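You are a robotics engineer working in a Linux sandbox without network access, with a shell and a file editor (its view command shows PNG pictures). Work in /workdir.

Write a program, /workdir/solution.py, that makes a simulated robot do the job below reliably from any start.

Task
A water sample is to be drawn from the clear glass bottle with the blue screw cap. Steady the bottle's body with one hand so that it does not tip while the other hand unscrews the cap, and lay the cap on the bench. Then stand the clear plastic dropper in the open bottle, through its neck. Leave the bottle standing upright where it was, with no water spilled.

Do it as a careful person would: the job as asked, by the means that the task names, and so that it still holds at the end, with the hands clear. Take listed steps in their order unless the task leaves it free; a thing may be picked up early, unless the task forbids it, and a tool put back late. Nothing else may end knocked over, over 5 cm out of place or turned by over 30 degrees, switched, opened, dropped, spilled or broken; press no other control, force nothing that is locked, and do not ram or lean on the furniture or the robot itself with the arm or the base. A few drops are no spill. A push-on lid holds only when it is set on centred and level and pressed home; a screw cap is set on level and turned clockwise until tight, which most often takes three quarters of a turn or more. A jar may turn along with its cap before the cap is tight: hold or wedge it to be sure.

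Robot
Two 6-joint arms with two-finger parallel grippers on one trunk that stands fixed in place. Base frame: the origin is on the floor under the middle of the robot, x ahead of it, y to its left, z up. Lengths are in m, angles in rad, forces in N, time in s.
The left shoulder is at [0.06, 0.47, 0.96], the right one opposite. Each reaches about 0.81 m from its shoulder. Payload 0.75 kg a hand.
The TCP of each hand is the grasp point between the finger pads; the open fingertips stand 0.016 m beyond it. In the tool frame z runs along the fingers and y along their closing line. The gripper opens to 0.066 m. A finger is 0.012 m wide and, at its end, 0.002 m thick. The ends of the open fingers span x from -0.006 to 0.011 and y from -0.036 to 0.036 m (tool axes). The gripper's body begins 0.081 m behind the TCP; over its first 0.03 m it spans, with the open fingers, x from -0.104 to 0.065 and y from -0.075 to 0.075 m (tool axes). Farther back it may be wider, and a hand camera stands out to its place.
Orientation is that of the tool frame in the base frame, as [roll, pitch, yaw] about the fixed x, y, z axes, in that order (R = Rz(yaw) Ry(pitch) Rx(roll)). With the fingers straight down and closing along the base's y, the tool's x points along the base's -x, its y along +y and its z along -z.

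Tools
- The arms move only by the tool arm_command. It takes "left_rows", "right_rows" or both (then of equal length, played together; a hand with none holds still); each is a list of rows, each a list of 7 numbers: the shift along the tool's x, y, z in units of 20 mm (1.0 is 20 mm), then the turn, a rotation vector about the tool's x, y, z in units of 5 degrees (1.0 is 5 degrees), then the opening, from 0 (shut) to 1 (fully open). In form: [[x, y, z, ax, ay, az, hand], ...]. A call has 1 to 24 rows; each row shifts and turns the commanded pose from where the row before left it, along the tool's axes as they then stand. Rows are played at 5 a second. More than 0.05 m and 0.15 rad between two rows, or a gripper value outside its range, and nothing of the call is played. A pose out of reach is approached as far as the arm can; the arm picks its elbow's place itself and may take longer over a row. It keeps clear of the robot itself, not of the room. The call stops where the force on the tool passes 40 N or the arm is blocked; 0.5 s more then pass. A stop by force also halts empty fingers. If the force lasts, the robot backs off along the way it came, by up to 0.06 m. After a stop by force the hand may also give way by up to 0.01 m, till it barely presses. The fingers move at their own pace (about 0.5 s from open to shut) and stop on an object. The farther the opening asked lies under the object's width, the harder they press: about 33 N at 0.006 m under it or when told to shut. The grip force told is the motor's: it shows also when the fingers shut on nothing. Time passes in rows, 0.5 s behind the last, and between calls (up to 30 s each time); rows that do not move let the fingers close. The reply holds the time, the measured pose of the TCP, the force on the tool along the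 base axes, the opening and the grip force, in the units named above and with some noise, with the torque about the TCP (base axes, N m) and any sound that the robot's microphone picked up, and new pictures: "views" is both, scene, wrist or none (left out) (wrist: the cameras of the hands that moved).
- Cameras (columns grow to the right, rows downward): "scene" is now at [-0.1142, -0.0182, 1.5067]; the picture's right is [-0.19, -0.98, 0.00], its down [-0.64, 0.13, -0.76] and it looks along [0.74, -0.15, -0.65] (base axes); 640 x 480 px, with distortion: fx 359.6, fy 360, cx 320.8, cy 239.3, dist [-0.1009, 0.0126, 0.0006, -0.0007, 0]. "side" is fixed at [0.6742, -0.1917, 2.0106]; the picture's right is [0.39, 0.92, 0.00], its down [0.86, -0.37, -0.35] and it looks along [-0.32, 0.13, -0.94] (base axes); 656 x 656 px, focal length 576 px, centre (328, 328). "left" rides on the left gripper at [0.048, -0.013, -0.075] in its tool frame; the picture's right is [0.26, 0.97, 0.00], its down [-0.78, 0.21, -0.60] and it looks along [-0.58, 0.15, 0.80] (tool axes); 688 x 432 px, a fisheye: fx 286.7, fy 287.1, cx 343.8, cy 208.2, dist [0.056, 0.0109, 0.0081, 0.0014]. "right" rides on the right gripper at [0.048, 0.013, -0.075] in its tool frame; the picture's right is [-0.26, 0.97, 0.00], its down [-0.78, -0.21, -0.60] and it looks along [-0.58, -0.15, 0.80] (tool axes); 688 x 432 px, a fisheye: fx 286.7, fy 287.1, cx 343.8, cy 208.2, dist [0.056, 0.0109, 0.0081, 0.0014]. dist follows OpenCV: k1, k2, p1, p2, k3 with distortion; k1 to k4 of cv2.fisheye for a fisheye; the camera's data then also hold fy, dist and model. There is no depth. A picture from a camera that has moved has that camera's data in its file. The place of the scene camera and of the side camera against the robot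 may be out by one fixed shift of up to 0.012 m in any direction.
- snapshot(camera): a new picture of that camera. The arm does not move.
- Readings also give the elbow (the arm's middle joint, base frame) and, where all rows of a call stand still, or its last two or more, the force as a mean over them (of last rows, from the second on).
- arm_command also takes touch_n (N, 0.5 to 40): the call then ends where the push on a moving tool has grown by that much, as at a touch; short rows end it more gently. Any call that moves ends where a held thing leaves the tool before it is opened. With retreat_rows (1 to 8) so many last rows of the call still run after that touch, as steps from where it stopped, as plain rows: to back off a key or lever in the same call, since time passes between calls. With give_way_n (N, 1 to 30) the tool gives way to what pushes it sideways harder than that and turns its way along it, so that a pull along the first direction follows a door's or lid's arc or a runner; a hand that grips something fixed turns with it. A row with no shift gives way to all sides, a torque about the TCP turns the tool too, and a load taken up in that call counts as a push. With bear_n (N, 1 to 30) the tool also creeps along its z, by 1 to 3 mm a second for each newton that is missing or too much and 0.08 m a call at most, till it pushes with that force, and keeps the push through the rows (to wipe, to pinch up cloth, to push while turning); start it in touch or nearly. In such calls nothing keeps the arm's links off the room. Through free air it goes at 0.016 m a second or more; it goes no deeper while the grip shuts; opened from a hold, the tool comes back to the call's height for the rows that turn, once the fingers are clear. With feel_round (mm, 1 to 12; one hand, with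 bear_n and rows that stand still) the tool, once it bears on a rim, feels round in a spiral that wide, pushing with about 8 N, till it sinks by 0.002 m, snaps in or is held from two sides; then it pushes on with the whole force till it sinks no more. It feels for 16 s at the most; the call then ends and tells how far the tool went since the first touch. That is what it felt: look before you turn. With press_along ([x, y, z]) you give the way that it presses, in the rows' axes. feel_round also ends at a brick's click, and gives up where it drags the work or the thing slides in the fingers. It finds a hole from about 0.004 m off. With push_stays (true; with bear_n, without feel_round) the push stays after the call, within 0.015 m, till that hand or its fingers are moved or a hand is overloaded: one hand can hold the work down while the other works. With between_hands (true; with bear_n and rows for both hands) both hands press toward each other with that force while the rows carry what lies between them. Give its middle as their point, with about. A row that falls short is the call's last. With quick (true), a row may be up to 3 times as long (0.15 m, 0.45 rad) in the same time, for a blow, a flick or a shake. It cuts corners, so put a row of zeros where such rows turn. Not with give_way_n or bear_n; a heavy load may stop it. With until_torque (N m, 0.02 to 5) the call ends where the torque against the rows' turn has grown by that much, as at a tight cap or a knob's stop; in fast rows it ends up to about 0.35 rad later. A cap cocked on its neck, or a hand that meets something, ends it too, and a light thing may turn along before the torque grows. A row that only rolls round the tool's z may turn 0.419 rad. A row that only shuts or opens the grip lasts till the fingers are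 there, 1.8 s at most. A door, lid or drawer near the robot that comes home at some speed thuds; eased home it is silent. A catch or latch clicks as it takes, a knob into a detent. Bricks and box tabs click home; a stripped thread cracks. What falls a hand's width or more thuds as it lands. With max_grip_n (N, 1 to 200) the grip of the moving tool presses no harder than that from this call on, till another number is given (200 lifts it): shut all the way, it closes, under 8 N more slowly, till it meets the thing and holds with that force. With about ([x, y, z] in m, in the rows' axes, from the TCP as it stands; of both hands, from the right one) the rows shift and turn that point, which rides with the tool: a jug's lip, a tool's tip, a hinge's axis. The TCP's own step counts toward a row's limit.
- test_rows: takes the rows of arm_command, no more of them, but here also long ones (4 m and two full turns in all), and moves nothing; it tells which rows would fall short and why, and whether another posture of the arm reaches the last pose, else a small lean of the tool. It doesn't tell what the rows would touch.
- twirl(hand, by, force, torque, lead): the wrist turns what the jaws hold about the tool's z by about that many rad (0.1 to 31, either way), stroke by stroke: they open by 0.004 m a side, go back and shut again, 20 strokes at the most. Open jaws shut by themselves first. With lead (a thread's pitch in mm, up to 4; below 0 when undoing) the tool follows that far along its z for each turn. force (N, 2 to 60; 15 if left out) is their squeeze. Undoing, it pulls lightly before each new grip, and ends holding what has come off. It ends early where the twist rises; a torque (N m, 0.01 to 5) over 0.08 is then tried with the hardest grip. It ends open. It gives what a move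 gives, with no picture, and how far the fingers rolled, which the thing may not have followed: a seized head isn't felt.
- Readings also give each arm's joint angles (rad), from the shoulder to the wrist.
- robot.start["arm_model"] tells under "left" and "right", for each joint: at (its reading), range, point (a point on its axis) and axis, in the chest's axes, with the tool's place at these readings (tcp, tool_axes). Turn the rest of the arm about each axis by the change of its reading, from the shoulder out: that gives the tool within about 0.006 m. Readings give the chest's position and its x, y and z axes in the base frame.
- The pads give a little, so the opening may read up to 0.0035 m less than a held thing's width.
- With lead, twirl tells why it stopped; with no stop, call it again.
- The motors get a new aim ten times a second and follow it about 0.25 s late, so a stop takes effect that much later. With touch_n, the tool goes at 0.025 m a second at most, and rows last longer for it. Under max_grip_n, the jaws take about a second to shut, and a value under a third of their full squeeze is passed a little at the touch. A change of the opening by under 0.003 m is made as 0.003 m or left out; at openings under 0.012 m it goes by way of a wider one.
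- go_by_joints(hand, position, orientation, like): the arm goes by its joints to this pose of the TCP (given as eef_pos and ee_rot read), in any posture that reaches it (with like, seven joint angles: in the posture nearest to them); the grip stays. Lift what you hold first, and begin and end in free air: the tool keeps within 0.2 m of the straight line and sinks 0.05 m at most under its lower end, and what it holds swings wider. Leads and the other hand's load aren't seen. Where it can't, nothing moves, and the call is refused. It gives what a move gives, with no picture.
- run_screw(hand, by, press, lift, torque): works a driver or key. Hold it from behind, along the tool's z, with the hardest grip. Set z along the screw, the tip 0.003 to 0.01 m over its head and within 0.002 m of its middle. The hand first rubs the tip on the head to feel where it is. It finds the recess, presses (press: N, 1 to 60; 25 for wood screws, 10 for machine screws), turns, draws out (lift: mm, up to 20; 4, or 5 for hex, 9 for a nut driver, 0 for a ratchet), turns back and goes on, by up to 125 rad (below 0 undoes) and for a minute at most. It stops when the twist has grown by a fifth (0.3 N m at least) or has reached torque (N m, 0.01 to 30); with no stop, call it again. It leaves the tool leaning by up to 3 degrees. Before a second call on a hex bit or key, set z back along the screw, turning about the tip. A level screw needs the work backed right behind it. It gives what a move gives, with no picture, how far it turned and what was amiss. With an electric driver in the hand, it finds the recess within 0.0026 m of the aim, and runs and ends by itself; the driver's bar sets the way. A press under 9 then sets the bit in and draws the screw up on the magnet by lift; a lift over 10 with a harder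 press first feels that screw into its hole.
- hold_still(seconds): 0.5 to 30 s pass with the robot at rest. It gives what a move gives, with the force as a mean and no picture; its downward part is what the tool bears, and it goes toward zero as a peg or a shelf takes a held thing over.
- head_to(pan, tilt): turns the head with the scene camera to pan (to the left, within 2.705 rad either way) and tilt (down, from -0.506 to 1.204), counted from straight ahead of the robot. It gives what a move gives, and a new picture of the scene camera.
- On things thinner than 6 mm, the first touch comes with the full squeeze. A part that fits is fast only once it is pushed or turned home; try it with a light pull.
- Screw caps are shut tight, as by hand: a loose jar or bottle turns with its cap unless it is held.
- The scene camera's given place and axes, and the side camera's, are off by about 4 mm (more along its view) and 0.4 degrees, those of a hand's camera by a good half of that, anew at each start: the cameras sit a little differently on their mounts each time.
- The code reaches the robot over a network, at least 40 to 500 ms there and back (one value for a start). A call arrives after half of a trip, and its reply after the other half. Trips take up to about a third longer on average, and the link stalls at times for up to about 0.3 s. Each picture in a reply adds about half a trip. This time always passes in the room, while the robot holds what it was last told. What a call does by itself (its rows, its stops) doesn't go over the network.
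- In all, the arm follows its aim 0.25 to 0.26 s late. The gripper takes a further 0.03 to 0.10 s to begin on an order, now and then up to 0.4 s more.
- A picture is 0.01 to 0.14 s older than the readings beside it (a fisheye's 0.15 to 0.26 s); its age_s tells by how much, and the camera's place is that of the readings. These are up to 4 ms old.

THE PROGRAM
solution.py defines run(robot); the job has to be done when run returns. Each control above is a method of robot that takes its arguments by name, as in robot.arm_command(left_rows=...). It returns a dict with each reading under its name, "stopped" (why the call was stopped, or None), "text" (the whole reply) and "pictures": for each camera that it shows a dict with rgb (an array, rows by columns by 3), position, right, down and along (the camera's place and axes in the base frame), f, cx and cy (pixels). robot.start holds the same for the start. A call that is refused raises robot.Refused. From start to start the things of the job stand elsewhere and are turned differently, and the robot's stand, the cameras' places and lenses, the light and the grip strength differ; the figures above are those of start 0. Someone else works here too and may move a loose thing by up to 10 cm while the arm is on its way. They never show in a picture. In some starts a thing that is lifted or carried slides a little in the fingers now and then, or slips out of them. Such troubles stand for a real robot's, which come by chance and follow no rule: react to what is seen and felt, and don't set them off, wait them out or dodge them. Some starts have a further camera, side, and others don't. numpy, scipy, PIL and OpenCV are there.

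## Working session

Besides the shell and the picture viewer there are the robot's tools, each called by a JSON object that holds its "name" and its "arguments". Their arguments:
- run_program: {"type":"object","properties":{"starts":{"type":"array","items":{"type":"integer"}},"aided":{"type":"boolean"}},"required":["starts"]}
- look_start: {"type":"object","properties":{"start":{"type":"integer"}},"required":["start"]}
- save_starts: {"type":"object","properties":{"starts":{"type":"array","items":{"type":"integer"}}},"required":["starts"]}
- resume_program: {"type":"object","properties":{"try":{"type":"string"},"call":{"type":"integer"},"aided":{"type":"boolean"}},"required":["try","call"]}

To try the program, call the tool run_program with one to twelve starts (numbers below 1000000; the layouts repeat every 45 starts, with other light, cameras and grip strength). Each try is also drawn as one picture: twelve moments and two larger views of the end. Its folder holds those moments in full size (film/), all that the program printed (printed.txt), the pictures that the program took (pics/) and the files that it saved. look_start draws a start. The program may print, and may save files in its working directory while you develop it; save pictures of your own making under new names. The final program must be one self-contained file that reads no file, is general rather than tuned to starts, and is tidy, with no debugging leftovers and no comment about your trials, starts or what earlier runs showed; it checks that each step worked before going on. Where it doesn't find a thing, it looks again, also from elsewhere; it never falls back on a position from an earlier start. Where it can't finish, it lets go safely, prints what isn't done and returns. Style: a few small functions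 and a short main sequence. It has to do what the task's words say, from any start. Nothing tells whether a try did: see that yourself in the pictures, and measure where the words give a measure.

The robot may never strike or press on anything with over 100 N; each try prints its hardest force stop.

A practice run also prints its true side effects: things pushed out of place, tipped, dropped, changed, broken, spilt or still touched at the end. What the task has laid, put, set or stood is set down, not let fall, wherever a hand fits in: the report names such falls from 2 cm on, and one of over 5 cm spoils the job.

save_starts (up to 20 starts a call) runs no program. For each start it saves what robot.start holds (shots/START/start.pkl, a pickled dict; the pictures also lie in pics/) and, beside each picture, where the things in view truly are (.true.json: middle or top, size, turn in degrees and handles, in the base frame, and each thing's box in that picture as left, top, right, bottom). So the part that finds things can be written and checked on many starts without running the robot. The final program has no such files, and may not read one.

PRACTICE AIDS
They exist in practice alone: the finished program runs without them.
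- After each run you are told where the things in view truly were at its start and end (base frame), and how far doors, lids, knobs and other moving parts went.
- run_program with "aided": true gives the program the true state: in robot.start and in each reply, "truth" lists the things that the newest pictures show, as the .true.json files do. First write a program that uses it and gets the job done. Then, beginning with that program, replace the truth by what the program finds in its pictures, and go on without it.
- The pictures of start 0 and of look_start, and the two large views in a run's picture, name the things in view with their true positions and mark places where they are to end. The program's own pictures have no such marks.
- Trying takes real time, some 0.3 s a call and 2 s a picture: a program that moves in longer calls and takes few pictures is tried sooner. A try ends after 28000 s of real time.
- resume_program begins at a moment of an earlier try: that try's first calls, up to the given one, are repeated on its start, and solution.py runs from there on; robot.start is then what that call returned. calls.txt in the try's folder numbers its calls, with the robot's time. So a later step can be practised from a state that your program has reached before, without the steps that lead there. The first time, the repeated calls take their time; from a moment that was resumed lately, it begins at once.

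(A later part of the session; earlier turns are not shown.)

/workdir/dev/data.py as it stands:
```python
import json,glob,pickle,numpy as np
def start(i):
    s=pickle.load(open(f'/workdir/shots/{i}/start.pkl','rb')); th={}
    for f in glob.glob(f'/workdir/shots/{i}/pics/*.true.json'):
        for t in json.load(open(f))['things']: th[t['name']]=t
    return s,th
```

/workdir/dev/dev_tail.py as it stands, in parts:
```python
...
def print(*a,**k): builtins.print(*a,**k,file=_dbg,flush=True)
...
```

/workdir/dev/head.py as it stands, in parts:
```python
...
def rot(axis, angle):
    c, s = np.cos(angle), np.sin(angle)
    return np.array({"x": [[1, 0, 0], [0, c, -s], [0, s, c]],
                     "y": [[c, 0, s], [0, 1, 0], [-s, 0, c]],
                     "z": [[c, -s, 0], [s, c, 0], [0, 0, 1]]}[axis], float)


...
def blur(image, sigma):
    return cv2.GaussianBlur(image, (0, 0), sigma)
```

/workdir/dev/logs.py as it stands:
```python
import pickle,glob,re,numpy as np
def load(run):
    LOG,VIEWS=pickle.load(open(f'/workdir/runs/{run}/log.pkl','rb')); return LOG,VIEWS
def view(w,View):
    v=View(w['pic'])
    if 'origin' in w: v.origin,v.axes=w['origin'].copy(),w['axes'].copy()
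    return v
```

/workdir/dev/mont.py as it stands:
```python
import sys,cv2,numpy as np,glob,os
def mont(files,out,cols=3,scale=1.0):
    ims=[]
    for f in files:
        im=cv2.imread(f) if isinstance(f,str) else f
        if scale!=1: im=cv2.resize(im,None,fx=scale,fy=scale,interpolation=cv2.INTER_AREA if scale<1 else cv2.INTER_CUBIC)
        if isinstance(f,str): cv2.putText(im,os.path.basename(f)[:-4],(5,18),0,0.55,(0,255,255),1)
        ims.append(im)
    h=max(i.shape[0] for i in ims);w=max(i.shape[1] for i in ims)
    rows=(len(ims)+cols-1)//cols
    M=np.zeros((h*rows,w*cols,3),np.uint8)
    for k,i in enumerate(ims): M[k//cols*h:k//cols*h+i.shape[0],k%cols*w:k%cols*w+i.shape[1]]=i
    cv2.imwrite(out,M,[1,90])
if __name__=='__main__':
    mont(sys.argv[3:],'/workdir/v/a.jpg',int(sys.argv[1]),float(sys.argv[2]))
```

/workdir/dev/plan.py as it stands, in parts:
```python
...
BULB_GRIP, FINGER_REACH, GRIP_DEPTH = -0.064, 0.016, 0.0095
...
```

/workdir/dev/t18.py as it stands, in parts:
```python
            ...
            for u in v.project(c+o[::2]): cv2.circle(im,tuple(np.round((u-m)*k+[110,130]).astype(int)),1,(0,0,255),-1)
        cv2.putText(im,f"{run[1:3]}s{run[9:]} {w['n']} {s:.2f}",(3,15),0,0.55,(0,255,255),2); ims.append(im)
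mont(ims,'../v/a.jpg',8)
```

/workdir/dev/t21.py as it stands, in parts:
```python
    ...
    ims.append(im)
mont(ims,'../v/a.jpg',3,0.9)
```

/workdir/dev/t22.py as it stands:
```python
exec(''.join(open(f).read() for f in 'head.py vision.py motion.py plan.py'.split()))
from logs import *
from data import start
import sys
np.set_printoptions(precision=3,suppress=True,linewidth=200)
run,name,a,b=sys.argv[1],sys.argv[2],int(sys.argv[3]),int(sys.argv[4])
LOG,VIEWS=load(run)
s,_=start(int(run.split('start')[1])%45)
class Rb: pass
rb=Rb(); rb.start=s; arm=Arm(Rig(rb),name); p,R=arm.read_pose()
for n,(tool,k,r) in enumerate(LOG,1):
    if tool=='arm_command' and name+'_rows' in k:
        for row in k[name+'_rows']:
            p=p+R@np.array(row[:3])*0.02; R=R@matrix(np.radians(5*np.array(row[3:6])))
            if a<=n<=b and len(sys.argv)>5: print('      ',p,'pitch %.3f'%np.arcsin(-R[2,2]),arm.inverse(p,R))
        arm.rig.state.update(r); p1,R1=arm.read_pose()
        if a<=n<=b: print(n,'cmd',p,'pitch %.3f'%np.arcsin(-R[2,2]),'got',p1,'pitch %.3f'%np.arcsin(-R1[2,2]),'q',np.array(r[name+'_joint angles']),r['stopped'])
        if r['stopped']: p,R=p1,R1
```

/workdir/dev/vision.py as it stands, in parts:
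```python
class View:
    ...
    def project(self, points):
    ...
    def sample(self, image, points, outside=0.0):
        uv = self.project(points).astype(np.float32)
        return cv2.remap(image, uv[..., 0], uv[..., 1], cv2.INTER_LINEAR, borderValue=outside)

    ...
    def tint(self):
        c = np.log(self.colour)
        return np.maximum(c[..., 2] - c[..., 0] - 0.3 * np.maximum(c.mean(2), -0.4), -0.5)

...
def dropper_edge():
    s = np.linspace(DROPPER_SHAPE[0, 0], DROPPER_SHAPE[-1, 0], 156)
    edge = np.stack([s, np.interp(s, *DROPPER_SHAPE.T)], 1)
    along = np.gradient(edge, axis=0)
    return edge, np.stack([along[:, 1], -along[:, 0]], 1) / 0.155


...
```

```bash
cd /workdir; for s in 1 3 4; do echo == $s; grep -v "soil core" runs/011_start$s/dbg.txt | grep -E "STOP|TIP|FAIL|pick|fetch|lay|score|SOUND|~~ dropper" | cut -c1-230 | tail -32; done
```

```text
== 1
   bottle score 0.80 [0.52  0.041 1.038]
   dropper score 0.61
   bottle score 0.78 [0.516 0.044 1.037]
   bottle score 0.67 [0.515 0.04  1.04 ]
   bottle score 0.45 [0.51  0.038 1.042]
FAILURE the bottle is not where it was seen
   bottle score 0.80 [0.52  0.041 1.038]
   dropper score 0.62
   bottle score 0.79 [0.516 0.044 1.037]
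   bottle score 0.63 [0.517 0.043 1.04 ]
   bottle score 0.46 [0.514 0.039 1.047]
   bottle score 0.77 [0.351 0.082 1.035]
   bottle score 0.75 [0.349 0.083 1.042]
   bottle score 0.58 [0.516 0.039 1.038]
   dropper score 0.63
pick 0.6273692191342809 right (-0.064, 0.0, -0.15, 0)
   dropper score 0.71
   dropper score 0.73
[85] STOP arm_command stopped in row 1 (right hand): the force on the tool passed its limit at 40 N (the reading
[86]      ~~ dropper [0.417, -0.121, 0.917] -> [0.415, -0.122, 0.96] 162.0 0
[88]      ~~ dropper [0.415, -0.122, 0.96] -> [0.361, -0.163, 1.086] 161.0 1
[89]      ~~ dropper [0.361, -0.163, 1.086] -> [0.502, 0.063, 1.152] 123.0 89
[90]      ~~ dropper [0.502, 0.063, 1.152] -> [0.513, 0.036, 1.162] 115.0 90
   bottle score 0.56 [0.511 0.037 1.036]
[93]      ~~ dropper [0.516, 0.035, 1.159] -> [0.524, 0.012, 1.163] 15.0 92
   bottle score 0.83 [0.511 0.035 1.04 ]
[95]      ~~ dropper [0.524, 0.012, 1.163] -> [0.507, 0.037, 1.142] -142.0 89
      TIP [ 2.  0. 19.] BULB [  4.   2. 148.] dropper [0.507, 0.037, 1.142] yaw -142.0 tilt 89; lab bottle [0.504, 0.036, 0.978] yaw 151.0 tilt 0;
[97]      ~~ dropper [0.507, 0.037, 1.142] -> [0.504, 0.037, 1.07] -158.0 88
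      TIP [ -3.  -0. -53.] BULB [ 2.  2. 76.] dropper [0.504, 0.037, 1.07] yaw -158.0 tilt 88; lab bottle [0.504, 0.036, 0.978] yaw 151.0 tilt 0;
[99]      ~~ dropper [0.504, 0.037, 1.07] -> [0.505, 0.038, 0.997] -162.0 88
      TIP [  -2.    1. -126.] BULB [3. 3. 3.] dropper [0.505, 0.038, 0.997] yaw -161.0 tilt 88; lab bottle [0.504, 0.036, 0.978] yaw 151.0 tilt 0;
== 3
   bottle score 0.78 [ 0.45  -0.068  1.039]
   dropper score 0.59
   bottle score 0.75 [ 0.449 -0.083  1.04 ]
   bottle score 0.58 [ 0.452 -0.081  1.037]
   bottle score 0.46 [ 0.444 -0.074  1.041]
   bottle score 0.71 [ 0.361 -0.076  1.032]
   bottle score 0.73 [ 0.36  -0.077  1.042]
   bottle score 0.56 [ 0.448 -0.067  1.039]
   dropper score 0.59
pick 0.42964015597151434 right (-0.064, 0.0, 0, 0)
   dropper score 0.72
   dropper score 0.77
[68] STOP arm_command stopped in row 6 (right hand): the force on the tool passed its limit at 44 N (the reading
[70] STOP arm_command stopped in row 1 (right hand): the force on the tool passed its limit at 42 N (the reading
[71]      ~~ dropper [0.327, -0.255, 0.917] -> [0.325, -0.253, 0.956] 37.0 3
[73]      ~~ dropper [0.325, -0.253, 0.956] -> [0.271, -0.301, 1.083] 38.0 4
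[74]      ~~ dropper [0.271, -0.301, 1.083] -> [0.401, -0.087, 1.196] -13.0 90
[75]      ~~ dropper [0.401, -0.087, 1.196] -> [0.45, -0.066, 1.146] 130.0 91
[76]      ~~ dropper [0.45, -0.066, 1.146] -> [0.476, -0.082, 1.158] 78.0 92
   bottle score 0.81 [ 0.444 -0.065  1.042]
   bottle score 0.80 [ 0.443 -0.064  1.041]
[80]      ~~ dropper [0.471, -0.077, 1.162] -> [0.438, -0.068, 1.145] 16.0 90
      TIP [-1.  2. 16.] BULB [ -1.   2. 145.] dropper [0.439, -0.068, 1.139] yaw 159.0 tilt 90; lab bottle [0.44, -0.07, 0.978] yaw -6.0 tilt 0;
[83]      ~~ dropper [0.439, -0.068, 1.139] -> [0.442, -0.068, 1.071] -42.0 90
      TIP [  2.   2. -53.] BULB [ 2.  2. 77.] dropper [0.442, -0.068, 1.071] yaw -42.0 tilt 90; lab bottle [0.44, -0.07, 0.978] yaw -6.0 tilt 0;
[85]      ~~ dropper [0.442, -0.068, 1.071] -> [0.441, -0.067, 0.999] -76.0 90
      TIP [   1.    3. -125.] BULB [1. 3. 5.] dropper [0.441, -0.067, 0.999] yaw -76.0 tilt 90; lab bottle [0.44, -0.07, 0.978] yaw -6.0 tilt 0;
== 4
[88]      ~~ dropper [0.415, 0.014, 0.917] -> [0.358, 0.056, 0.917] -175.0 17
   dropper score 0.12
FAILURE the dropper is not where it was seen
   dropper score 0.61
pick 5.275925706649071 left (-0.064, 0.0, 0, 0)
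fetch left (-0.055, 0.7, 0, 3.141592653589793)
   dropper score 0.69
   dropper score 0.48
[103] STOP arm_command stopped in row 1 (left hand): the force on the tool passed its limit at 40 N (the readings
[104]      ~~ dropper [0.353, 0.058, 0.917] -> [0.354, 0.059, 0.954] -174.0 3
lay (array([ 0.37 , -0.08 ,  0.916]), np.float64(2.4463124087094528))
[106]      ~~ dropper [0.354, 0.059, 0.954] -> [0.354, -0.09, 0.952] 142.0 2
[107]      ~~ dropper [0.354, -0.09, 0.952] -> [0.357, -0.092, 0.917] 141.0 2
   dropper score 0.63
pick 0.8860373484255288 right (-0.064, 0.0, 0, 0)
   dropper score 0.70
   dropper score 0.75
[126]      ~~ dropper [0.357, -0.092, 0.918] -> [0.357, -0.091, 0.955] 138.0 2
[128]      ~~ dropper [0.357, -0.091, 0.955] -> [0.306, -0.141, 1.089] 138.0 2
[129]      ~~ dropper [0.306, -0.141, 1.089] -> [0.396, -0.024, 1.332] 13.0 63
[130]      ~~ dropper [0.396, -0.024, 1.332] -> [0.488, 0.092, 1.163] -54.0 86
[131]      ~~ dropper [0.488, 0.092, 1.163] -> [0.488, 0.099, 1.15] -119.0 86
[132]      ~~ dropper [0.488, 0.099, 1.15] -> [0.515, 0.091, 1.16] -121.0 87
   bottle score 0.49 [0.476 0.117 1.039]
[134]      ~~ dropper [0.515, 0.091, 1.16] -> [0.496, 0.1, 1.163] -158.0 88
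   bottle score 0.85 [0.476 0.118 1.04 ]
[136]      ~~ dropper [0.496, 0.1, 1.163] -> [0.469, 0.109, 1.138] -134.0 85
      TIP [-10.  -7.  17.] BULB [ -0.   3. 146.] dropper [0.466, 0.108, 1.14] yaw -135.0 tilt 84; lab bottle [0.47, 0.109, 0.978] yaw 106.0 tilt 0;
[139]      ~~ dropper [0.466, 0.108, 1.14] -> [0.472, 0.105, 1.074] -126.0 84
      TIP [ -3. -10. -54.] BULB [ 6.  0. 75.] dropper [0.472, 0.105, 1.069] yaw -131.0 tilt 84; lab bottle [0.47, 0.109, 0.978] yaw 106.0 tilt 0;
[142]      ~~ dropper [0.472, 0.105, 1.069] -> [0.47, 0.108, 0.998] -129.0 84
      TIP [  -7.   -7. -124.] BULB [1. 4. 5.] dropper [0.468, 0.109, 0.999] yaw -125.0 tilt 84; lab bottle [0.47, 0.109, 0.978] yaw 106.0 tilt 0;
```

```bash
cd /workdir; grep -v "soil core" runs/011_start4/dbg.txt | cut -c1-210 | sed -n '/^pick/,$p' | head -70; echo; grep -B8 -A6 STOP runs/011_start3/dbg.txt | grep -v "soil core" | cut -c1-200; cd dev;  python3 - <<'E'
from logs import *
import glob,os
for d in sorted(glob.glob('../runs/01*')+glob.glob('../runs/009*')):
    if not os.path.exists(d+'/log.pkl'): continue
    LOG,VIEWS=load(os.path.basename(d))
    for n,(tool,k,r) in enumerate(LOG,1):
        for l in r.get('text','').split('\n'):
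            key=l.split(':')[0]
            if not (key.startswith(('left_','right_','chest','head','time')) or 'joints allow' in key or key=='') and '012' not in d and tool=='arm_command': print(os.path.basename(d),n,l[:200])
E
```

```text
pick inf left (-0.064, 0.0, 0, 0)
fetch left (0.015, 0.5, 0, 3.141592653589793)
[85] l travel [0.36  0.096 1.091]  w 0.066 F [-10  14  -8] b [  6 -25  11  -9  -8  12] t 172.8
      dq [ -6.  27. -12.  14.   8. -16.]
   dropper score 0.70
[86]   dropper (array([0.43 , 0.024, 0.916]), 180) dropper [0.415, 0.014, 0.917] yaw 180.0 tilt 0;
[87] l travel [0.368 0.081 1.094]  w 0.066 F [-8 17 -9] b [  3 -21   4  -7  -4   0] t 177.9
      dq [ 3. -4.  8. -1. -4. 11.]
[88]      ~~ dropper [0.415, 0.014, 0.917] -> [0.358, 0.056, 0.917] -175.0 17
[88] l mv [0.382 0.025 0.977] err [ 0.6  1.  -1. ] [ 0.3  0.3 -0. ] w 0.066 F [-7 14 -2] b [  0 -23   6  -4  -8  -6] t 180.9
   dropper score 0.12
[89]   dropper None dropper [0.352, 0.059, 0.917] yaw -174.0 tilt 0;
FAILURE the dropper is not where it was seen
[90]   l grip 0.066 -> 0.066
[91] l mv [0.382 0.022 1.12 ] err [-0.7 -1.7  0. ] [-0.2 -0.  -0.4] w 0.066 F [-11  22 -12] b [  0 -30  19  -2 -11 -11] t 185.4
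[92] l travel [0.309 0.48  1.162]  w 0.066 F [11 -2  9] b [-3  5  3 -2 -4 -1] t 190.0
      dq [  3. -35.  17.  -0.  -6. -10.]
   dropper score 0.61
[93]   dropper (array([0.352, 0.062, 0.916]), 186) dropper [0.352, 0.059, 0.917] yaw -174.0 tilt 0;
pick 5.275925706649071 left (-0.064, 0.0, 0, 0)
fetch left (-0.055, 0.7, 0, 3.141592653589793)
[94] l travel [0.311 0.119 1.09 ]  w 0.066 F [-10  14  -8] b [  2 -12  -6 -12  -3   4] t 196.2
      dq [-5. 16.  8. 10. -2. -5.]
   dropper score 0.69
[95]   dropper (array([0.366, 0.066, 0.916]), 186) dropper [0.352, 0.059, 0.917] yaw -174.0 tilt 0;
[96] l travel [0.368 0.122 1.094]  w 0.066 F [ 0 -1  7] b [  0 -22  13   1 -17  -8] t 202.2
      dq [  2.  10. -19. -13.  14.  13.]
[97] l mv [0.376 0.068 0.969] err [-0.5  0.9 -0.4] [ 0.  -0.2  0.2] w 0.066 F [-7 15  0] b [  2 -20   7  -4 -16   0] t 205.0
   dropper score 0.48
[98]   dropper (array([0.37 , 0.07 , 0.916]), 186) dropper [0.352, 0.059, 0.917] yaw -174.0 tilt 0;
[99]   l grip 0.036 -> 0.036
[101] l mv [0.419 0.075 0.939] err [-0.  -0.5  0.1] [-0.   0.  -0.2] w 0.036 F [-8 16 -1] b [ -1 -18   2  -5  -6  -2] t 209.2
[102] l mv [0.418 0.074 0.931] err [-0.9 -0.8 13.6] [ 0.1 -0.8 -0.5] w 0.0372 F [-6  2 19] b [ -1 -18   2  -5  -6  -2] t 211.2
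[103] STOP arm_command stopped in row 1 (left hand): the force on the tool passed its limit at 40 N (the readings
[103]   l grip 0.000 -> 0.0317
[104]      ~~ dropper [0.353, 0.058, 0.917] -> [0.354, 0.059, 0.954] -174.0 3
[104] l mv [0.418 0.074 0.967] err [-0.7 -0.8  3. ] [-1.1 -0.2 -0. ] w 0.0118 F [ 1 -1 -9] b [-2 -7 -7 -3  7  7] t 213.9
lay (array([ 0.37 , -0.08 ,  0.916]), np.float64(2.4463124087094528))
[106]      ~~ dropper [0.354, 0.059, 0.954] -> [0.354, -0.09, 0.952] 142.0 2
[106] l mv [ 0.406 -0.111  0.965] err [-1.6  0.4  1.2] [ 0.1  0.  -0. ] w 0.0118 F [-14  26  -4] b [ 1 -3 -9 -4  2  8] t 218.6
[107]      ~~ dropper [0.354, -0.09, 0.952] -> [0.357, -0.092, 0.917] 141.0 2
[107] l mv [ 0.41  -0.113  0.93 ] err [ 2.3 -1.3  9.5] [-0.4 -0.8 -0.2] w 0.0115 F [  5 -14  15] b [ 1 -3 -9 -4  2  8] t 221.4
[108]   l grip 0.036 -> 0.035
[109] l mv [ 0.379 -0.086  0.964] err [ 1.1  0.9 -5.7] [0.2 0.  0.2] w 0.0355 F [ 12 -23  -2] b [ -1  -8 -18  -9  11  13] t 224.9
[110] l mv [ 0.371 -0.051  1.097] err [-0.8  0.3  3. ] [ 0.2  0.1 -0.1] w 0.0355 F [ 0 -3 -8] b [  0 -10  -3  -6  -5   7] t 227.7
[111]   l grip 0.066 -> 0.0655
[112] l travel [0.311 0.476 1.161]  w 0.0655 F [12 -1  8] b [-15  10 -11  15   2 -15] t 234.0
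      dq [ 32. -20.   9. -32.  -6.  33.]
   dropper score 0.63
[113]   dropper (array([ 0.364, -0.092,  0.916]), 141) dropper [0.357, -0.092, 0.917] yaw 141.0 tilt 0;
pick 0.8860373484255288 right (-0.064, 0.0, 0, 0)
[114] r travel [ 0.324 -0.14   1.087]  w 0.066 F [-11 -14  -9] b [ -4 -14 -18   9   8 -10] t 239.9
      dq [ 5. 21. 12. -7. -6. 14.]
   dropper score 0.70
[115]   dropper (array([ 0.362, -0.084,  0.916]), 141) dropper [0.357, -0.092, 0.917] yaw 141.0 tilt 0;
[117] r travel [ 0.363 -0.173  1.096]  w 0.066 F [-14 -12 -11] b [  0 -21  -7   5   2   0] t 246.9
      dq [ -4.   7. -11.   3.   7. -10.]
[119] r mv [ 0.412 -0.124  0.986] err [ 0.1 -0.  -0.2] [ 0.2  0.  -0. ] w 0.066 F [-17 -16  -6] b [  2 -14 -22   5  11   0] t 250.7
   dropper score 0.75
[120]   dropper (array([ 0.358, -0.086,  0.916]), 141) dropper [0.357, -0.092, 0.917] yaw 141.0 tilt 0;
[121]   r grip 0.036 -> 0.036
[123] r mv [ 0.409 -0.125  0.941] err [1.  0.8 0.4] [-0.   0.1  0. ] w 0.036 F [14 14  0] b [  3 -26   2   8  -4  -2] t 255.2
[124] r mv [ 0.407 -0.126  0.929] err [-1.   0.8  9.2] [ 0.8 -0.5  0.1] w 0.0365 F [ 9  8 21] b [  3 -26   2   8  -4  -2] t 257.2
[125]   r grip 0.000 -> 0.012
[126]      ~~ dropper [0.357, -0.092, 0.918] -> [0.357, -0.091, 0.955] 138.0 2
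[126] r mv [ 0.405 -0.127  0.966] err [-2.3 -0.4 -0.4] [0.1 0.  0.3] w 0.0118 F [-3 -2 -9] b [  1 -18 -12   6   3   1] t 260.5
[128]      ~~ dropper [0.357, -0.091, 0.955] -> [0.306, -0.141, 1.089] 138.0 2
[128] r mv [ 0.357 -0.177  1.099] err [-1.3 -1.5  2.8] [-0.  -0.2  0.1] w 0.0118 F [ 0  0 -7] b [  0 -11 -12   9  -2   2] t 263.7
[129]      ~~ dropper [0.306, -0.141, 1.089] -> [0.396, -0.024, 1.332] 13.0 63
[130]      ~~ dropper [0.396, -0.024, 1.332] -> [0.488, 0.092, 1.163] -54.0 86

[61]   dropper (array([ 0.326, -0.244,  0.916]), 39) dropper [0.324, -0.253, 0.917] yaw 37.0 tilt 0;
[62] r travel [ 0.22  -0.331  1.097]  w 0.066 F [8 8 6] b [-9  7 -5  8  3 -5] t 130.2
      dq [  8. -21.  10.  -2.  -8.  10.]
[64] r mv [ 0.276 -0.284  0.987] err [-0.3 -0.   1.4] [ 0.3 -0.1 -0.1] w 0.066 F [10  8  2] b [-1 -3 -4  6 -2 -4] t 134.2
   dropper score 0.77
[65]   dropper (array([ 0.33 , -0.248,  0.916]), 37) dropper [0.324, -0.253, 0.917] yaw 37.0 tilt 0;
[66]   r grip 0.036 -> 0.036
[67] r mv [ 0.279 -0.286  0.94 ] err [-0.2  0.2 -0.8] [-0.3  0.3  0.3] w 0.036 F [1 2 8] b [-3 -9 -1  7 -6 -2] t 137.7
[68] STOP arm_command stopped in row 6 (right hand): the force on the tool passed its limit at 44 N (the reading
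[69] r mv [ 0.28  -0.286  0.93 ] err [1.2 0.1 9.7] [ 0.5 -0.8 -0.2] w 0.036 F [-5 -3 38] b [-3 -9 -1  7 -6 -2] t 140.9
[70] STOP arm_command stopped in row 1 (right hand): the force on the tool passed its limit at 42 N (the reading
[70]   r grip 0.000 -> 0.023
[71]      ~~ dropper [0.327, -0.255, 0.917] -> [0.325, -0.253, 0.956] 37.0 3
[71] r mv [ 0.279 -0.286  0.969] err [0.6 1.  2.6] [ 0.7 -0.3 -0. ] w 0.0117 F [  0   0 -10] b [ 0 -1  0  0 -2  3] t 143.7
[73]      ~~ dropper [0.325, -0.253, 0.956] -> [0.271, -0.301, 1.083] 38.0 4
[73] r mv [ 0.224 -0.333  1.096] err [-1.3 -1.5 -0. ] [ 0.3 -0.3  0.5] w 0.0117 F [ 1  3 -9] b [ 3 11 -8 -1  3 14] t 146.7
[74]      ~~ dropper [0.271, -0.301, 1.083] -> [0.401, -0.087, 1.196] -13.0 90
009_start3 29 stopped in row 6 (left hand): the held thing left the tool; the commanded pose is now the measured one
010_start6 35 right hand out of reach, approached as far as the arm can: row 1 (row 1: the arm can't take that pose from this posture; short by 0.0 m and 0.052 rad)
010_start8 35 left hand out of reach, approached as far as the arm can: row 1 (row 1: the arm can't take that pose from this posture; short by 0.0 m and 0.07 rad)
011_start1 85 stops so far: 1, the hardest at 40 N
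011_start1 85 stopped in row 1 (right hand): the force on the tool passed its limit at 40 N (the readings are from after the stop); the commanded pose is now the measured one
011_start1 86 stops so far: 1, the hardest at 40 N
011_start1 88 stops so far: 1, the hardest at 40 N
011_start1 89 stops so far: 1, the hardest at 40 N
011_start1 90 stops so far: 1, the hardest at 40 N
011_start1 91 stops so far: 1, the hardest at 40 N
011_start1 93 stops so far: 1, the hardest at 40 N
011_start1 95 stops so far: 1, the hardest at 40 N
011_start1 97 stops so far: 1, the hardest at 40 N
011_start1 99 stops so far: 1, the hardest at 40 N
011_start1 101 stops so far: 1, the hardest at 40 N
011_start1 102 stops so far: 1, the hardest at 40 N
011_start1 103 stops so far: 1, the hardest at 40 N
011_start1 105 stops so far: 1, the hardest at 40 N
011_start1 107 stops so far: 1, the hardest at 40 N
011_start1 108 stops so far: 1, the hardest at 40 N
011_start3 68 stops so far: 1, the hardest at 44 N
011_start3 68 stopped in row 6 (right hand): the force on the tool passed its limit at 44 N (the readings are from after the stop); the commanded pose is now the measured one
011_start3 69 stops so far: 1, the hardest at 44 N
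011_start3 70 stops so far: 2, the hardest at 44 N
011_start3 70 stopped in row 1 (right hand): the force on the tool passed its limit at 42 N (the readings are from after the stop); the commanded pose is now the measured one
011_start3 71 stops so far: 2, the hardest at 44 N
011_start3 73 stops so far: 2, the hardest at 44 N
011_start3 74 stops so far: 2, the hardest at 44 N
011_start3 75 stops so far: 2, the hardest at 44 N
011_start3 76 stops so far: 2, the hardest at 44 N
011_start3 78 stops so far: 2, the hardest at 44 N
011_start3 80 stops so far: 2, the hardest at 44 N
011_start3 81 stops so far: 2, the hardest at 44 N
011_start3 83 stops so far: 2, the hardest at 44 N
011_start3 85 stops so far: 2, the hardest at 44 N
011_start3 87 stops so far: 2, the hardest at 44 N
011_start3 88 stops so far: 2, the hardest at 44 N
011_start3 89 stops so far: 2, the hardest at 44 N
011_start3 91 stops so far: 2, the hardest at 44 N
011_start3 93 stops so far: 2, the hardest at 44 N
011_start3 94 stops so far: 2, the hardest at 44 N
011_start4 103 stops so far: 1, the hardest at 40 N
011_start4 103 stopped in row 1 (left hand): the force on the tool passed its limit at 40 N (the readings are from after the stop); the commanded pose is now the measured one
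011_start4 104 stops so far: 1, the hardest at 40 N
011_start4 106 stops so far: 1, the hardest at 40 N
011_start4 107 stops so far: 1, the hardest at 40 N
011_start4 108 stops so far: 1, the hardest at 40 N
011_start4 109 stops so far: 1, the hardest at 40 N
011_start4 110 stops so far: 1, the hardest at 40 N
011_start4 111 stops so far: 1, the hardest at 40 N
011_start4 112 stops so far: 1, the hardest at 40 N
011_start4 114 stops so far: 1, the hardest at 40 N
011_start4 116 stops so far: 1, the hardest at 40 N
011_start4 117 stops so far: 1, the hardest at 40 N
011_start4 118 stops so far: 1, the hardest at 40 N
011_start4 119 stops so far: 1, the hardest at 40 N
011_start4 121 stops so far: 1, the hardest at 40 N
011_start4 122 stops so far: 1, the hardest at 40 N
011_start4 123 stops so far: 1, the hardest at 40 N
011_start4 124 stops so far: 1, the hardest at 40 N
011_start4 125 stops so far: 1, the hardest at 40 N
011_start4 126 stops so far: 1, the hardest at 40 N
011_start4 128 stops so far: 1, the hardest at 40 N
011_start4 129 stops so far: 1, the hardest at 40 N
011_start4 130 stops so far: 1, the hardest at 40 N
011_start4 131 stops so far: 1, the hardest at 40 N
011_start4 132 stops so far: 1, the hardest at 40 N
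011_start4 134 stops so far: 1, the hardest at 40 N
011_start4 136 stops so far: 1, the hardest at 40 N
011_start4 137 stops so far: 1, the hardest at 40 N
011_start4 139 stops so far: 1, the hardest at 40 N
011_start4 140 stops so far: 1, the hardest at 40 N
011_start4 142 stops so far: 1, the hardest at 40 N
011_start4 143 stops so far: 1, the hardest at 40 N
011_start4 145 stops so far: 1, the hardest at 40 N
011_start4 146 stops so far: 1, the hardest at 40 N
011_start4 147 stops so far: 1, the hardest at 40 N
011_start4 149 stops so far: 1, the hardest at 40 N
011_start4 151 stops so far: 1, the hardest at 40 N
011_start4 152 stops so far: 1, the hardest at 40 N
011_start7 8 right hand out of reach, approached as far as the arm can: row 5 (row 5: the arm can't take that pose from this posture; short by 0.019 m and 0.035 rad)
011_start7 12 right hand out of reach, approached as far as the arm can: row 12 (row 12: the arm can't take that pose from this posture; short by 0.005 m and 0.035 rad)
011_start7 14 right hand out of reach, approached as far as the arm can: row 1 (row 1: the arm can't take that pose from this posture; short by 0.014 m and 0.105 rad)
011_start7 18 right hand out of reach, approached as far as the arm can: row 1 (row 1: the arm can't take that pose from this posture; short by 0.012 m and 0.122 rad)
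011_start7 21 right hand out of reach, approached as far as the arm can: row 2 (row 2: the arm is stretched; short by 0.021 m and 0.052 rad)
011_start7 23 right hand out of reach, approached as far as the arm can: row 2 (row 2: the arm is stretched; short by 0.042 m and 0.105 rad)
011_start7 32 right hand out of reach, approached as far as the arm can: row 5 (row 5: the arm can't take that pose from this posture; short by 0.004 m and 0.017 rad)
011_start7 33 right hand out of reach, approached as far as the arm can: row 8 (row 8: the arm can't take that pose from this posture; short by 0.005 m and 0.017 rad)
011_start7 35 right hand out of reach, approached as far as the arm can: row 1 (row 1: the arm can't take that pose from this posture; short by 0.025 m and 0.105 rad)
011_start7 36 right hand out of reach, approached as far as the arm can: row 1 (row 1: the arm can't take that pose from this posture; short by 0.031 m and 0.087 rad)
011_start7 45 right hand out of reach, approached as far as the arm can: row 3 (row 3: joint 5 at its end (1 is at the shoulder); short by 0.006 m and 0.0 rad)
011_start7 47 right hand out of reach, approached as far as the arm can: row 4 (row 4: the arm would meet the robot's body; short by 0.037 m and 0.122 rad)
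011_start7 48 right hand out of reach, approached as far as the arm can: row 1 (row 1: the arm would meet the robot's body; short by 0.035 m and 0.122 rad)
011_start7 52 right hand out of reach, approached as far as the arm can: row 4 (row 4: the arm would meet the robot's body; short by 0.032 m and 0.122 rad)
011_start7 55 right hand out of reach, approached as far as the arm can: row 2 (row 2: the arm would meet the robot's body; short by 0.019 m and 0.07 rad)
011_start7 57 right hand out of reach, approached as far as the arm can: row 2 (row 2: the arm would meet the robot's body; short by 0.028 m and 0.07 rad)
011_start7 60 right hand out of reach, approached as far as the arm can: row 3 (row 3: the arm would meet the robot's body; short by 0.041 m and 0.105 rad)
011_start7 62 right hand out of reach, approached as far as the arm can: row 3 (row 3: the arm would meet the robot's body; short by 0.028 m and 0.087 rad)
011_start7 65 right hand out of reach, approached as far as the arm can: row 3 (row 3: the arm would meet the robot's body; short by 0.043 m and 0.122 rad)
011_start7 78 right hand out of reach, approached as far as the arm can: row 2 (row 2: the arm would meet the robot's body; short by 0.042 m and 0.122 rad)
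011_start7 80 right hand out of reach, approached as far as the arm can: row 1 (row 1: the arm would meet the robot's body; short by 0.018 m and 0.052 rad)
011_start7 81 right hand out of reach, approached as far as the arm can: row 1 (row 1: the arm would meet the robot's body; short by 0.036 m and 0.122 rad)
011_start7 84 right hand out of reach, approached as far as the arm can: row 5 (row 5: the arm would meet the robot's body; short by 0.012 m and 0.052 rad)
011_start7 85 right hand out of reach, approached as far as the arm can: row 1 (row 1: the arm would meet the robot's body; short by 0.029 m and 0.122 rad)
```

```bash
cd /workdir/dev; python3 t22.py 010_start8 left 28 38; python3 t22.py 010_start6 right 30 38; grep -A3 -B3 "^\[35\]" ../runs/010_start6/dbg.txt | cut -c1-200
```

```text
28 cmd [0.516 0.07  1.049] pitch 0.040 got [0.518 0.068 1.021] pitch 0.092 q [ 0.724  0.384  0.     1.817  0.028 -0.536 -0.033] None
30 cmd [ 0.447 -0.052  1.025] pitch 0.079 got [ 0.454 -0.044  1.028] pitch 0.079 q [ 0.929  0.48   0.     1.63   0.077 -0.463 -0.079] None
31 cmd [ 0.394 -0.139  1.026] pitch 0.080 got [ 0.403 -0.133  1.03 ] pitch 0.078 q [ 1.058  0.616  0.     1.384  0.026 -0.351 -0.038] None
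33 cmd [ 0.4   -0.133  1.008] pitch 0.087 got [ 0.404 -0.132  1.03 ] pitch 0.052 q [ 1.054  0.621  0.     1.393  0.026 -0.393 -0.03 ] None
35 cmd [ 0.4   -0.133  1.008] pitch 0.087 got [ 0.404 -0.132  1.032] pitch 0.043 q [ 1.054  0.621  0.     1.395  0.024 -0.401 -0.03 ] None
36 cmd [ 0.4   -0.133  1.003] pitch 0.094 got [ 0.404 -0.132  1.004] pitch 0.023 q [ 1.058  0.674  0.     1.417  0.04  -0.496 -0.044] None
37 cmd [ 0.4   -0.133  1.003] pitch 0.094 got [ 0.404 -0.132  1.004] pitch 0.023 q [ 1.056  0.674  0.     1.417  0.03  -0.496 -0.035] None
30 cmd [0.407 0.08  1.033] pitch 0.047 got [0.413 0.075 1.032] pitch 0.053 q [ 0.998  0.485  0.     1.628  0.016 -0.49   0.009] None
31 cmd [0.377 0.118 1.033] pitch 0.047 got [0.384 0.112 1.032] pitch 0.048 q [ 1.065  0.536  0.     1.543  0.01  -0.459  0.012] None
33 cmd [0.385 0.11  1.016] pitch 0.054 got [0.384 0.112 1.032] pitch 0.027 q [ 1.063  0.543  0.     1.546 -0.007 -0.49   0.024] None
35 cmd [0.385 0.11  1.016] pitch 0.054 got [0.384 0.112 1.032] pitch 0.027 q [ 1.063  0.543  0.     1.548 -0.007 -0.49   0.024] None
36 cmd [0.382 0.111 1.01 ] pitch 0.061 got [0.383 0.112 1.011] pitch 0.013 q [ 1.061  0.585  0.     1.566 -0.01  -0.565  0.03 ] None
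37 cmd [0.382 0.111 1.01 ] pitch 0.061 got [0.383 0.112 1.01 ] pitch 0.013 q [ 1.061  0.585  0.     1.566 -0.01  -0.565  0.03 ] None
down lab bottle [0.386, 0.103, 0.978] yaw -164.0 tilt 0; cap [0.386, 0.103, 1.039] yaw -164.0 tilt 0;
[34] r holder [0.383 0.112 1.023]  w 0.0416 F [-2  0 12] b [  1 -18   2   4 -12  12] t 52.3
   finger 29.1 T [-0.62, 0.23, -0.11]
[35]   r grip 1.000 -> 0.0656
[36] r mv [0.383 0.112 1.001] err [-0.8  0.7 -2.7] [ 2.  -1.9  0.4] w 0.0656 F [ 0 -1  4] b [  1 -18   2   4 -12  12] t 56.3
[37]   r grip 0.000 -> 0.0644
regrip lab bottle [0.386, 0.103, 0.978] yaw -164.0 tilt 0; cap [0.386, 0.103, 1.039] yaw -164.0 tilt 0;
```

```bash
cd /workdir/dev; cat > tip.py <<'E'
def held_dropper(view, grip, R, lean, dbg=None):
    edge, inward = dropper_edge()
    use = edge[:, 0] > -0.05
    s, r = edge[use, 0] - BULB_GRIP, edge[use, 1]
    slopes = view.slopes(view.tint(), 1.0)
    free = 1.0 - cv2.dilate(view.black, np.ones((7, 7))).astype(np.float32)
    best = []
    for swing in np.radians(np.arange(-25, 25.1, 0.5)):
        row = []
        for yaw, aside in product(np.radians(np.arange(-3, 3.1, 0.5)), np.arange(-2, 2.1, 1) * 1e-3):
            axis = R @ rot("z", yaw) @ rot("y", lean + swing) @ [-1, 0, 0]
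            line = grip + aside * R[:, 1] + s[:, None] * axis
            across = np.cross(axis, grip - view.origin); across /= np.linalg.norm(across)
            sides = line + np.array([1, -1])[:, None, None] * r[:, None] * across
            uv = view.project(sides)
            n = uv[1] - uv[0]; n /= np.linalg.norm(n, axis=1, keepdims=True)
            e = (view.sample(slopes, sides) * n).sum(2) * [[1], [-1]]
            seen = view.sample(free, sides)
            w = np.linalg.norm(np.gradient(uv.mean(0), axis=0), axis=1)
            row.append((((e - 0.3 * seen) * w).sum(), swing, yaw, aside, line, e))
        best.append(max(row, key=lambda c: c[0]))
    if dbg is not None: dbg['all'] = best
    return max(best, key=lambda c: c[0])
E
cat > t23.py <<'E'
exec(''.join(open(f).read() for f in 'head.py vision.py motion.py plan.py tip.py'.split()))
from logs import *
from mont import mont
import sys,re,time
ims=[]
for run in sys.argv[1:]:
    LOG,VIEWS=load(run)
    for w in VIEWS:
        if not 0.008<w.get('width',1)<0.014: continue
        d=w['truth'].get('dropper') or w['known']['dropper']
        if d['tilt']>30 and d['centre'][2]<1.1: continue
        v=view(w,View); p,R=w['pose']; G=p+R@[0,0,GRIP_DEPTH]
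        y,t=np.radians([d['yaw'],d['tilt']]); ax=np.array([np.cos(y)*np.cos(t),np.sin(y)*np.cos(t),-np.sin(t)])@R
        lean=np.round(np.arctan2(ax[2],-ax[0])/0.175)*0.175
        if ax[0]>0: continue
        dbg={}; t0=time.time(); sc,sw,yaw,aside,line,e=held_dropper(v,G,R,lean,dbg)
        print(run,w['n'],'true pivot %.1f yaw %.1f | found %.1f yaw %.1f aside %.0f score %.0f'%(np.degrees(np.arctan2(ax[2],-ax[0])),np.degrees(-ax[1]),np.degrees(lean+sw),np.degrees(yaw),aside*1e3,sc),' '.join('%d'%(b[0]-sc) for b in dbg['all'][::5]))
        m=v.project(p+R@[-0.05,0,0.01]); k=2.2
        M=np.array([[k,0,110-k*m[0]],[0,k,230-k*m[1]]])
        t=np.clip((blur(v.tint(),0.8)+0.1)*600,0,255).astype(np.uint8); pair=[]
        for src in (np.clip((v.rgb[:,:,::-1]-40)*1.4,0,255).astype(np.uint8),cv2.cvtColor(t,cv2.COLOR_GRAY2BGR)):
            im=cv2.warpAffine(src,M,(230,460),flags=cv2.INTER_CUBIC)
            u=(v.project(line[-1])-m)*k+[110,230]; cv2.line(im,(int(u[0])-45,int(u[1])),(int(u[0])-15,int(u[1])),(0,0,255))
            pair.append(im)
        cv2.putText(pair[0],f"{run[1:3]}s{run[9:]} {w['n']}",(3,15),0,0.55,(0,255,255),2)
        ims.append(np.hstack(pair))
mont(ims,'../v/a.jpg',4)
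E
python3 t23.py 011_start1 011_start3 011_start4
```

```text
011_start1 87 true pivot -0.6 yaw 0.2 | found 2.5 yaw 0.5 aside 1 score 57 -123 -126 -115 -75 -39 -46 -48 -57 -50 -32 -10 0 -9 -16 -20 -26 -37 -44 -51 -60 -63
011_start1 92 true pivot 0.4 yaw -4.2 | found 8.0 yaw 0.5 aside 1 score 18 -106 -95 -87 -77 -76 -40 -10 -6 -11 -6 -9 -16 -5 0 -2 -5 -8 -12 -12 -17 -18
011_start1 94 true pivot -2.3 yaw 0.5 | found 9.5 yaw 0.5 aside 1 score 31 -110 -110 -101 -94 -90 -93 -48 -17 -14 -20 -32 -22 -2 -3 0 -5 -15 -22 -29 -28 -34
011_start1 96 true pivot 1.8 yaw 0.1 | found -9.0 yaw -3.0 aside 2 score 26 -108 -95 -91 -90 -70 -28 -4 -6 -10 -21 -34 -13 -2 -2 -3 -5 -10 -17 -25 -28 -22
011_start3 72 true pivot 3.5 yaw 0.2 | found 5.0 yaw 0.5 aside -1 score 49 -122 -115 -114 -109 -104 -94 -77 -63 -50 -36 -17 -2 0 -3 -8 -13 -21 -30 -40 -47 -55
011_start3 77 true pivot -1.0 yaw -0.7 | found 24.5 yaw 3.0 aside -1 score -4 -80 -82 -81 -80 -74 -74 -62 -52 -45 -37 -35 -23 -9 -1 -2 -6 -6 -4 -2 -2 0
011_start3 79 true pivot -3.1 yaw -0.0 | found 6.0 yaw -0.5 aside -1 score 4 -94 -91 -80 -71 -60 -57 -58 -49 -43 -34 -24 -10 -1 0 -3 -9 -15 -21 -26 -29 -15
011_start3 82 true pivot 3.4 yaw -0.9 | found 9.0 yaw -0.5 aside -1 score 25 -125 -122 -111 -108 -103 -93 -82 -74 -68 -55 -39 -24 -8 -1 0 -2 -7 -12 -16 -21 -30
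011_start4 127 true pivot 1.5 yaw 3.1 | found 1.0 yaw 3.0 aside 0 score 68 -113 -111 -112 -104 -99 -86 -73 -54 -32 -16 -2 -4 -15 -33 -47 -59 -67 -77 -83 -89 -89
011_start4 133 true pivot -2.4 yaw 2.6 | found 3.0 yaw 2.5 aside -1 score -4 -73 -74 -69 -62 -54 -49 -44 -40 -33 -20 -3 0 -7 -10 -15 -16 -24 -19 -14 -10 -8
011_start4 135 true pivot -1.5 yaw 2.0 | found 0.5 yaw 2.5 aside 0 score 4 -71 -72 -74 -78 -70 -66 -55 -44 -33 -14 0 -1 -8 -19 -27 -25 -19 -15 -10 -15 -23
011_start4 138 true pivot -2.0 yaw 2.5 | found 2.0 yaw 2.5 aside 0 score 39 -94 -94 -89 -85 -80 -86 -75 -59 -41 -23 -5 0 -5 -9 -23 -38 -53 -47 -48 -55 -64
```

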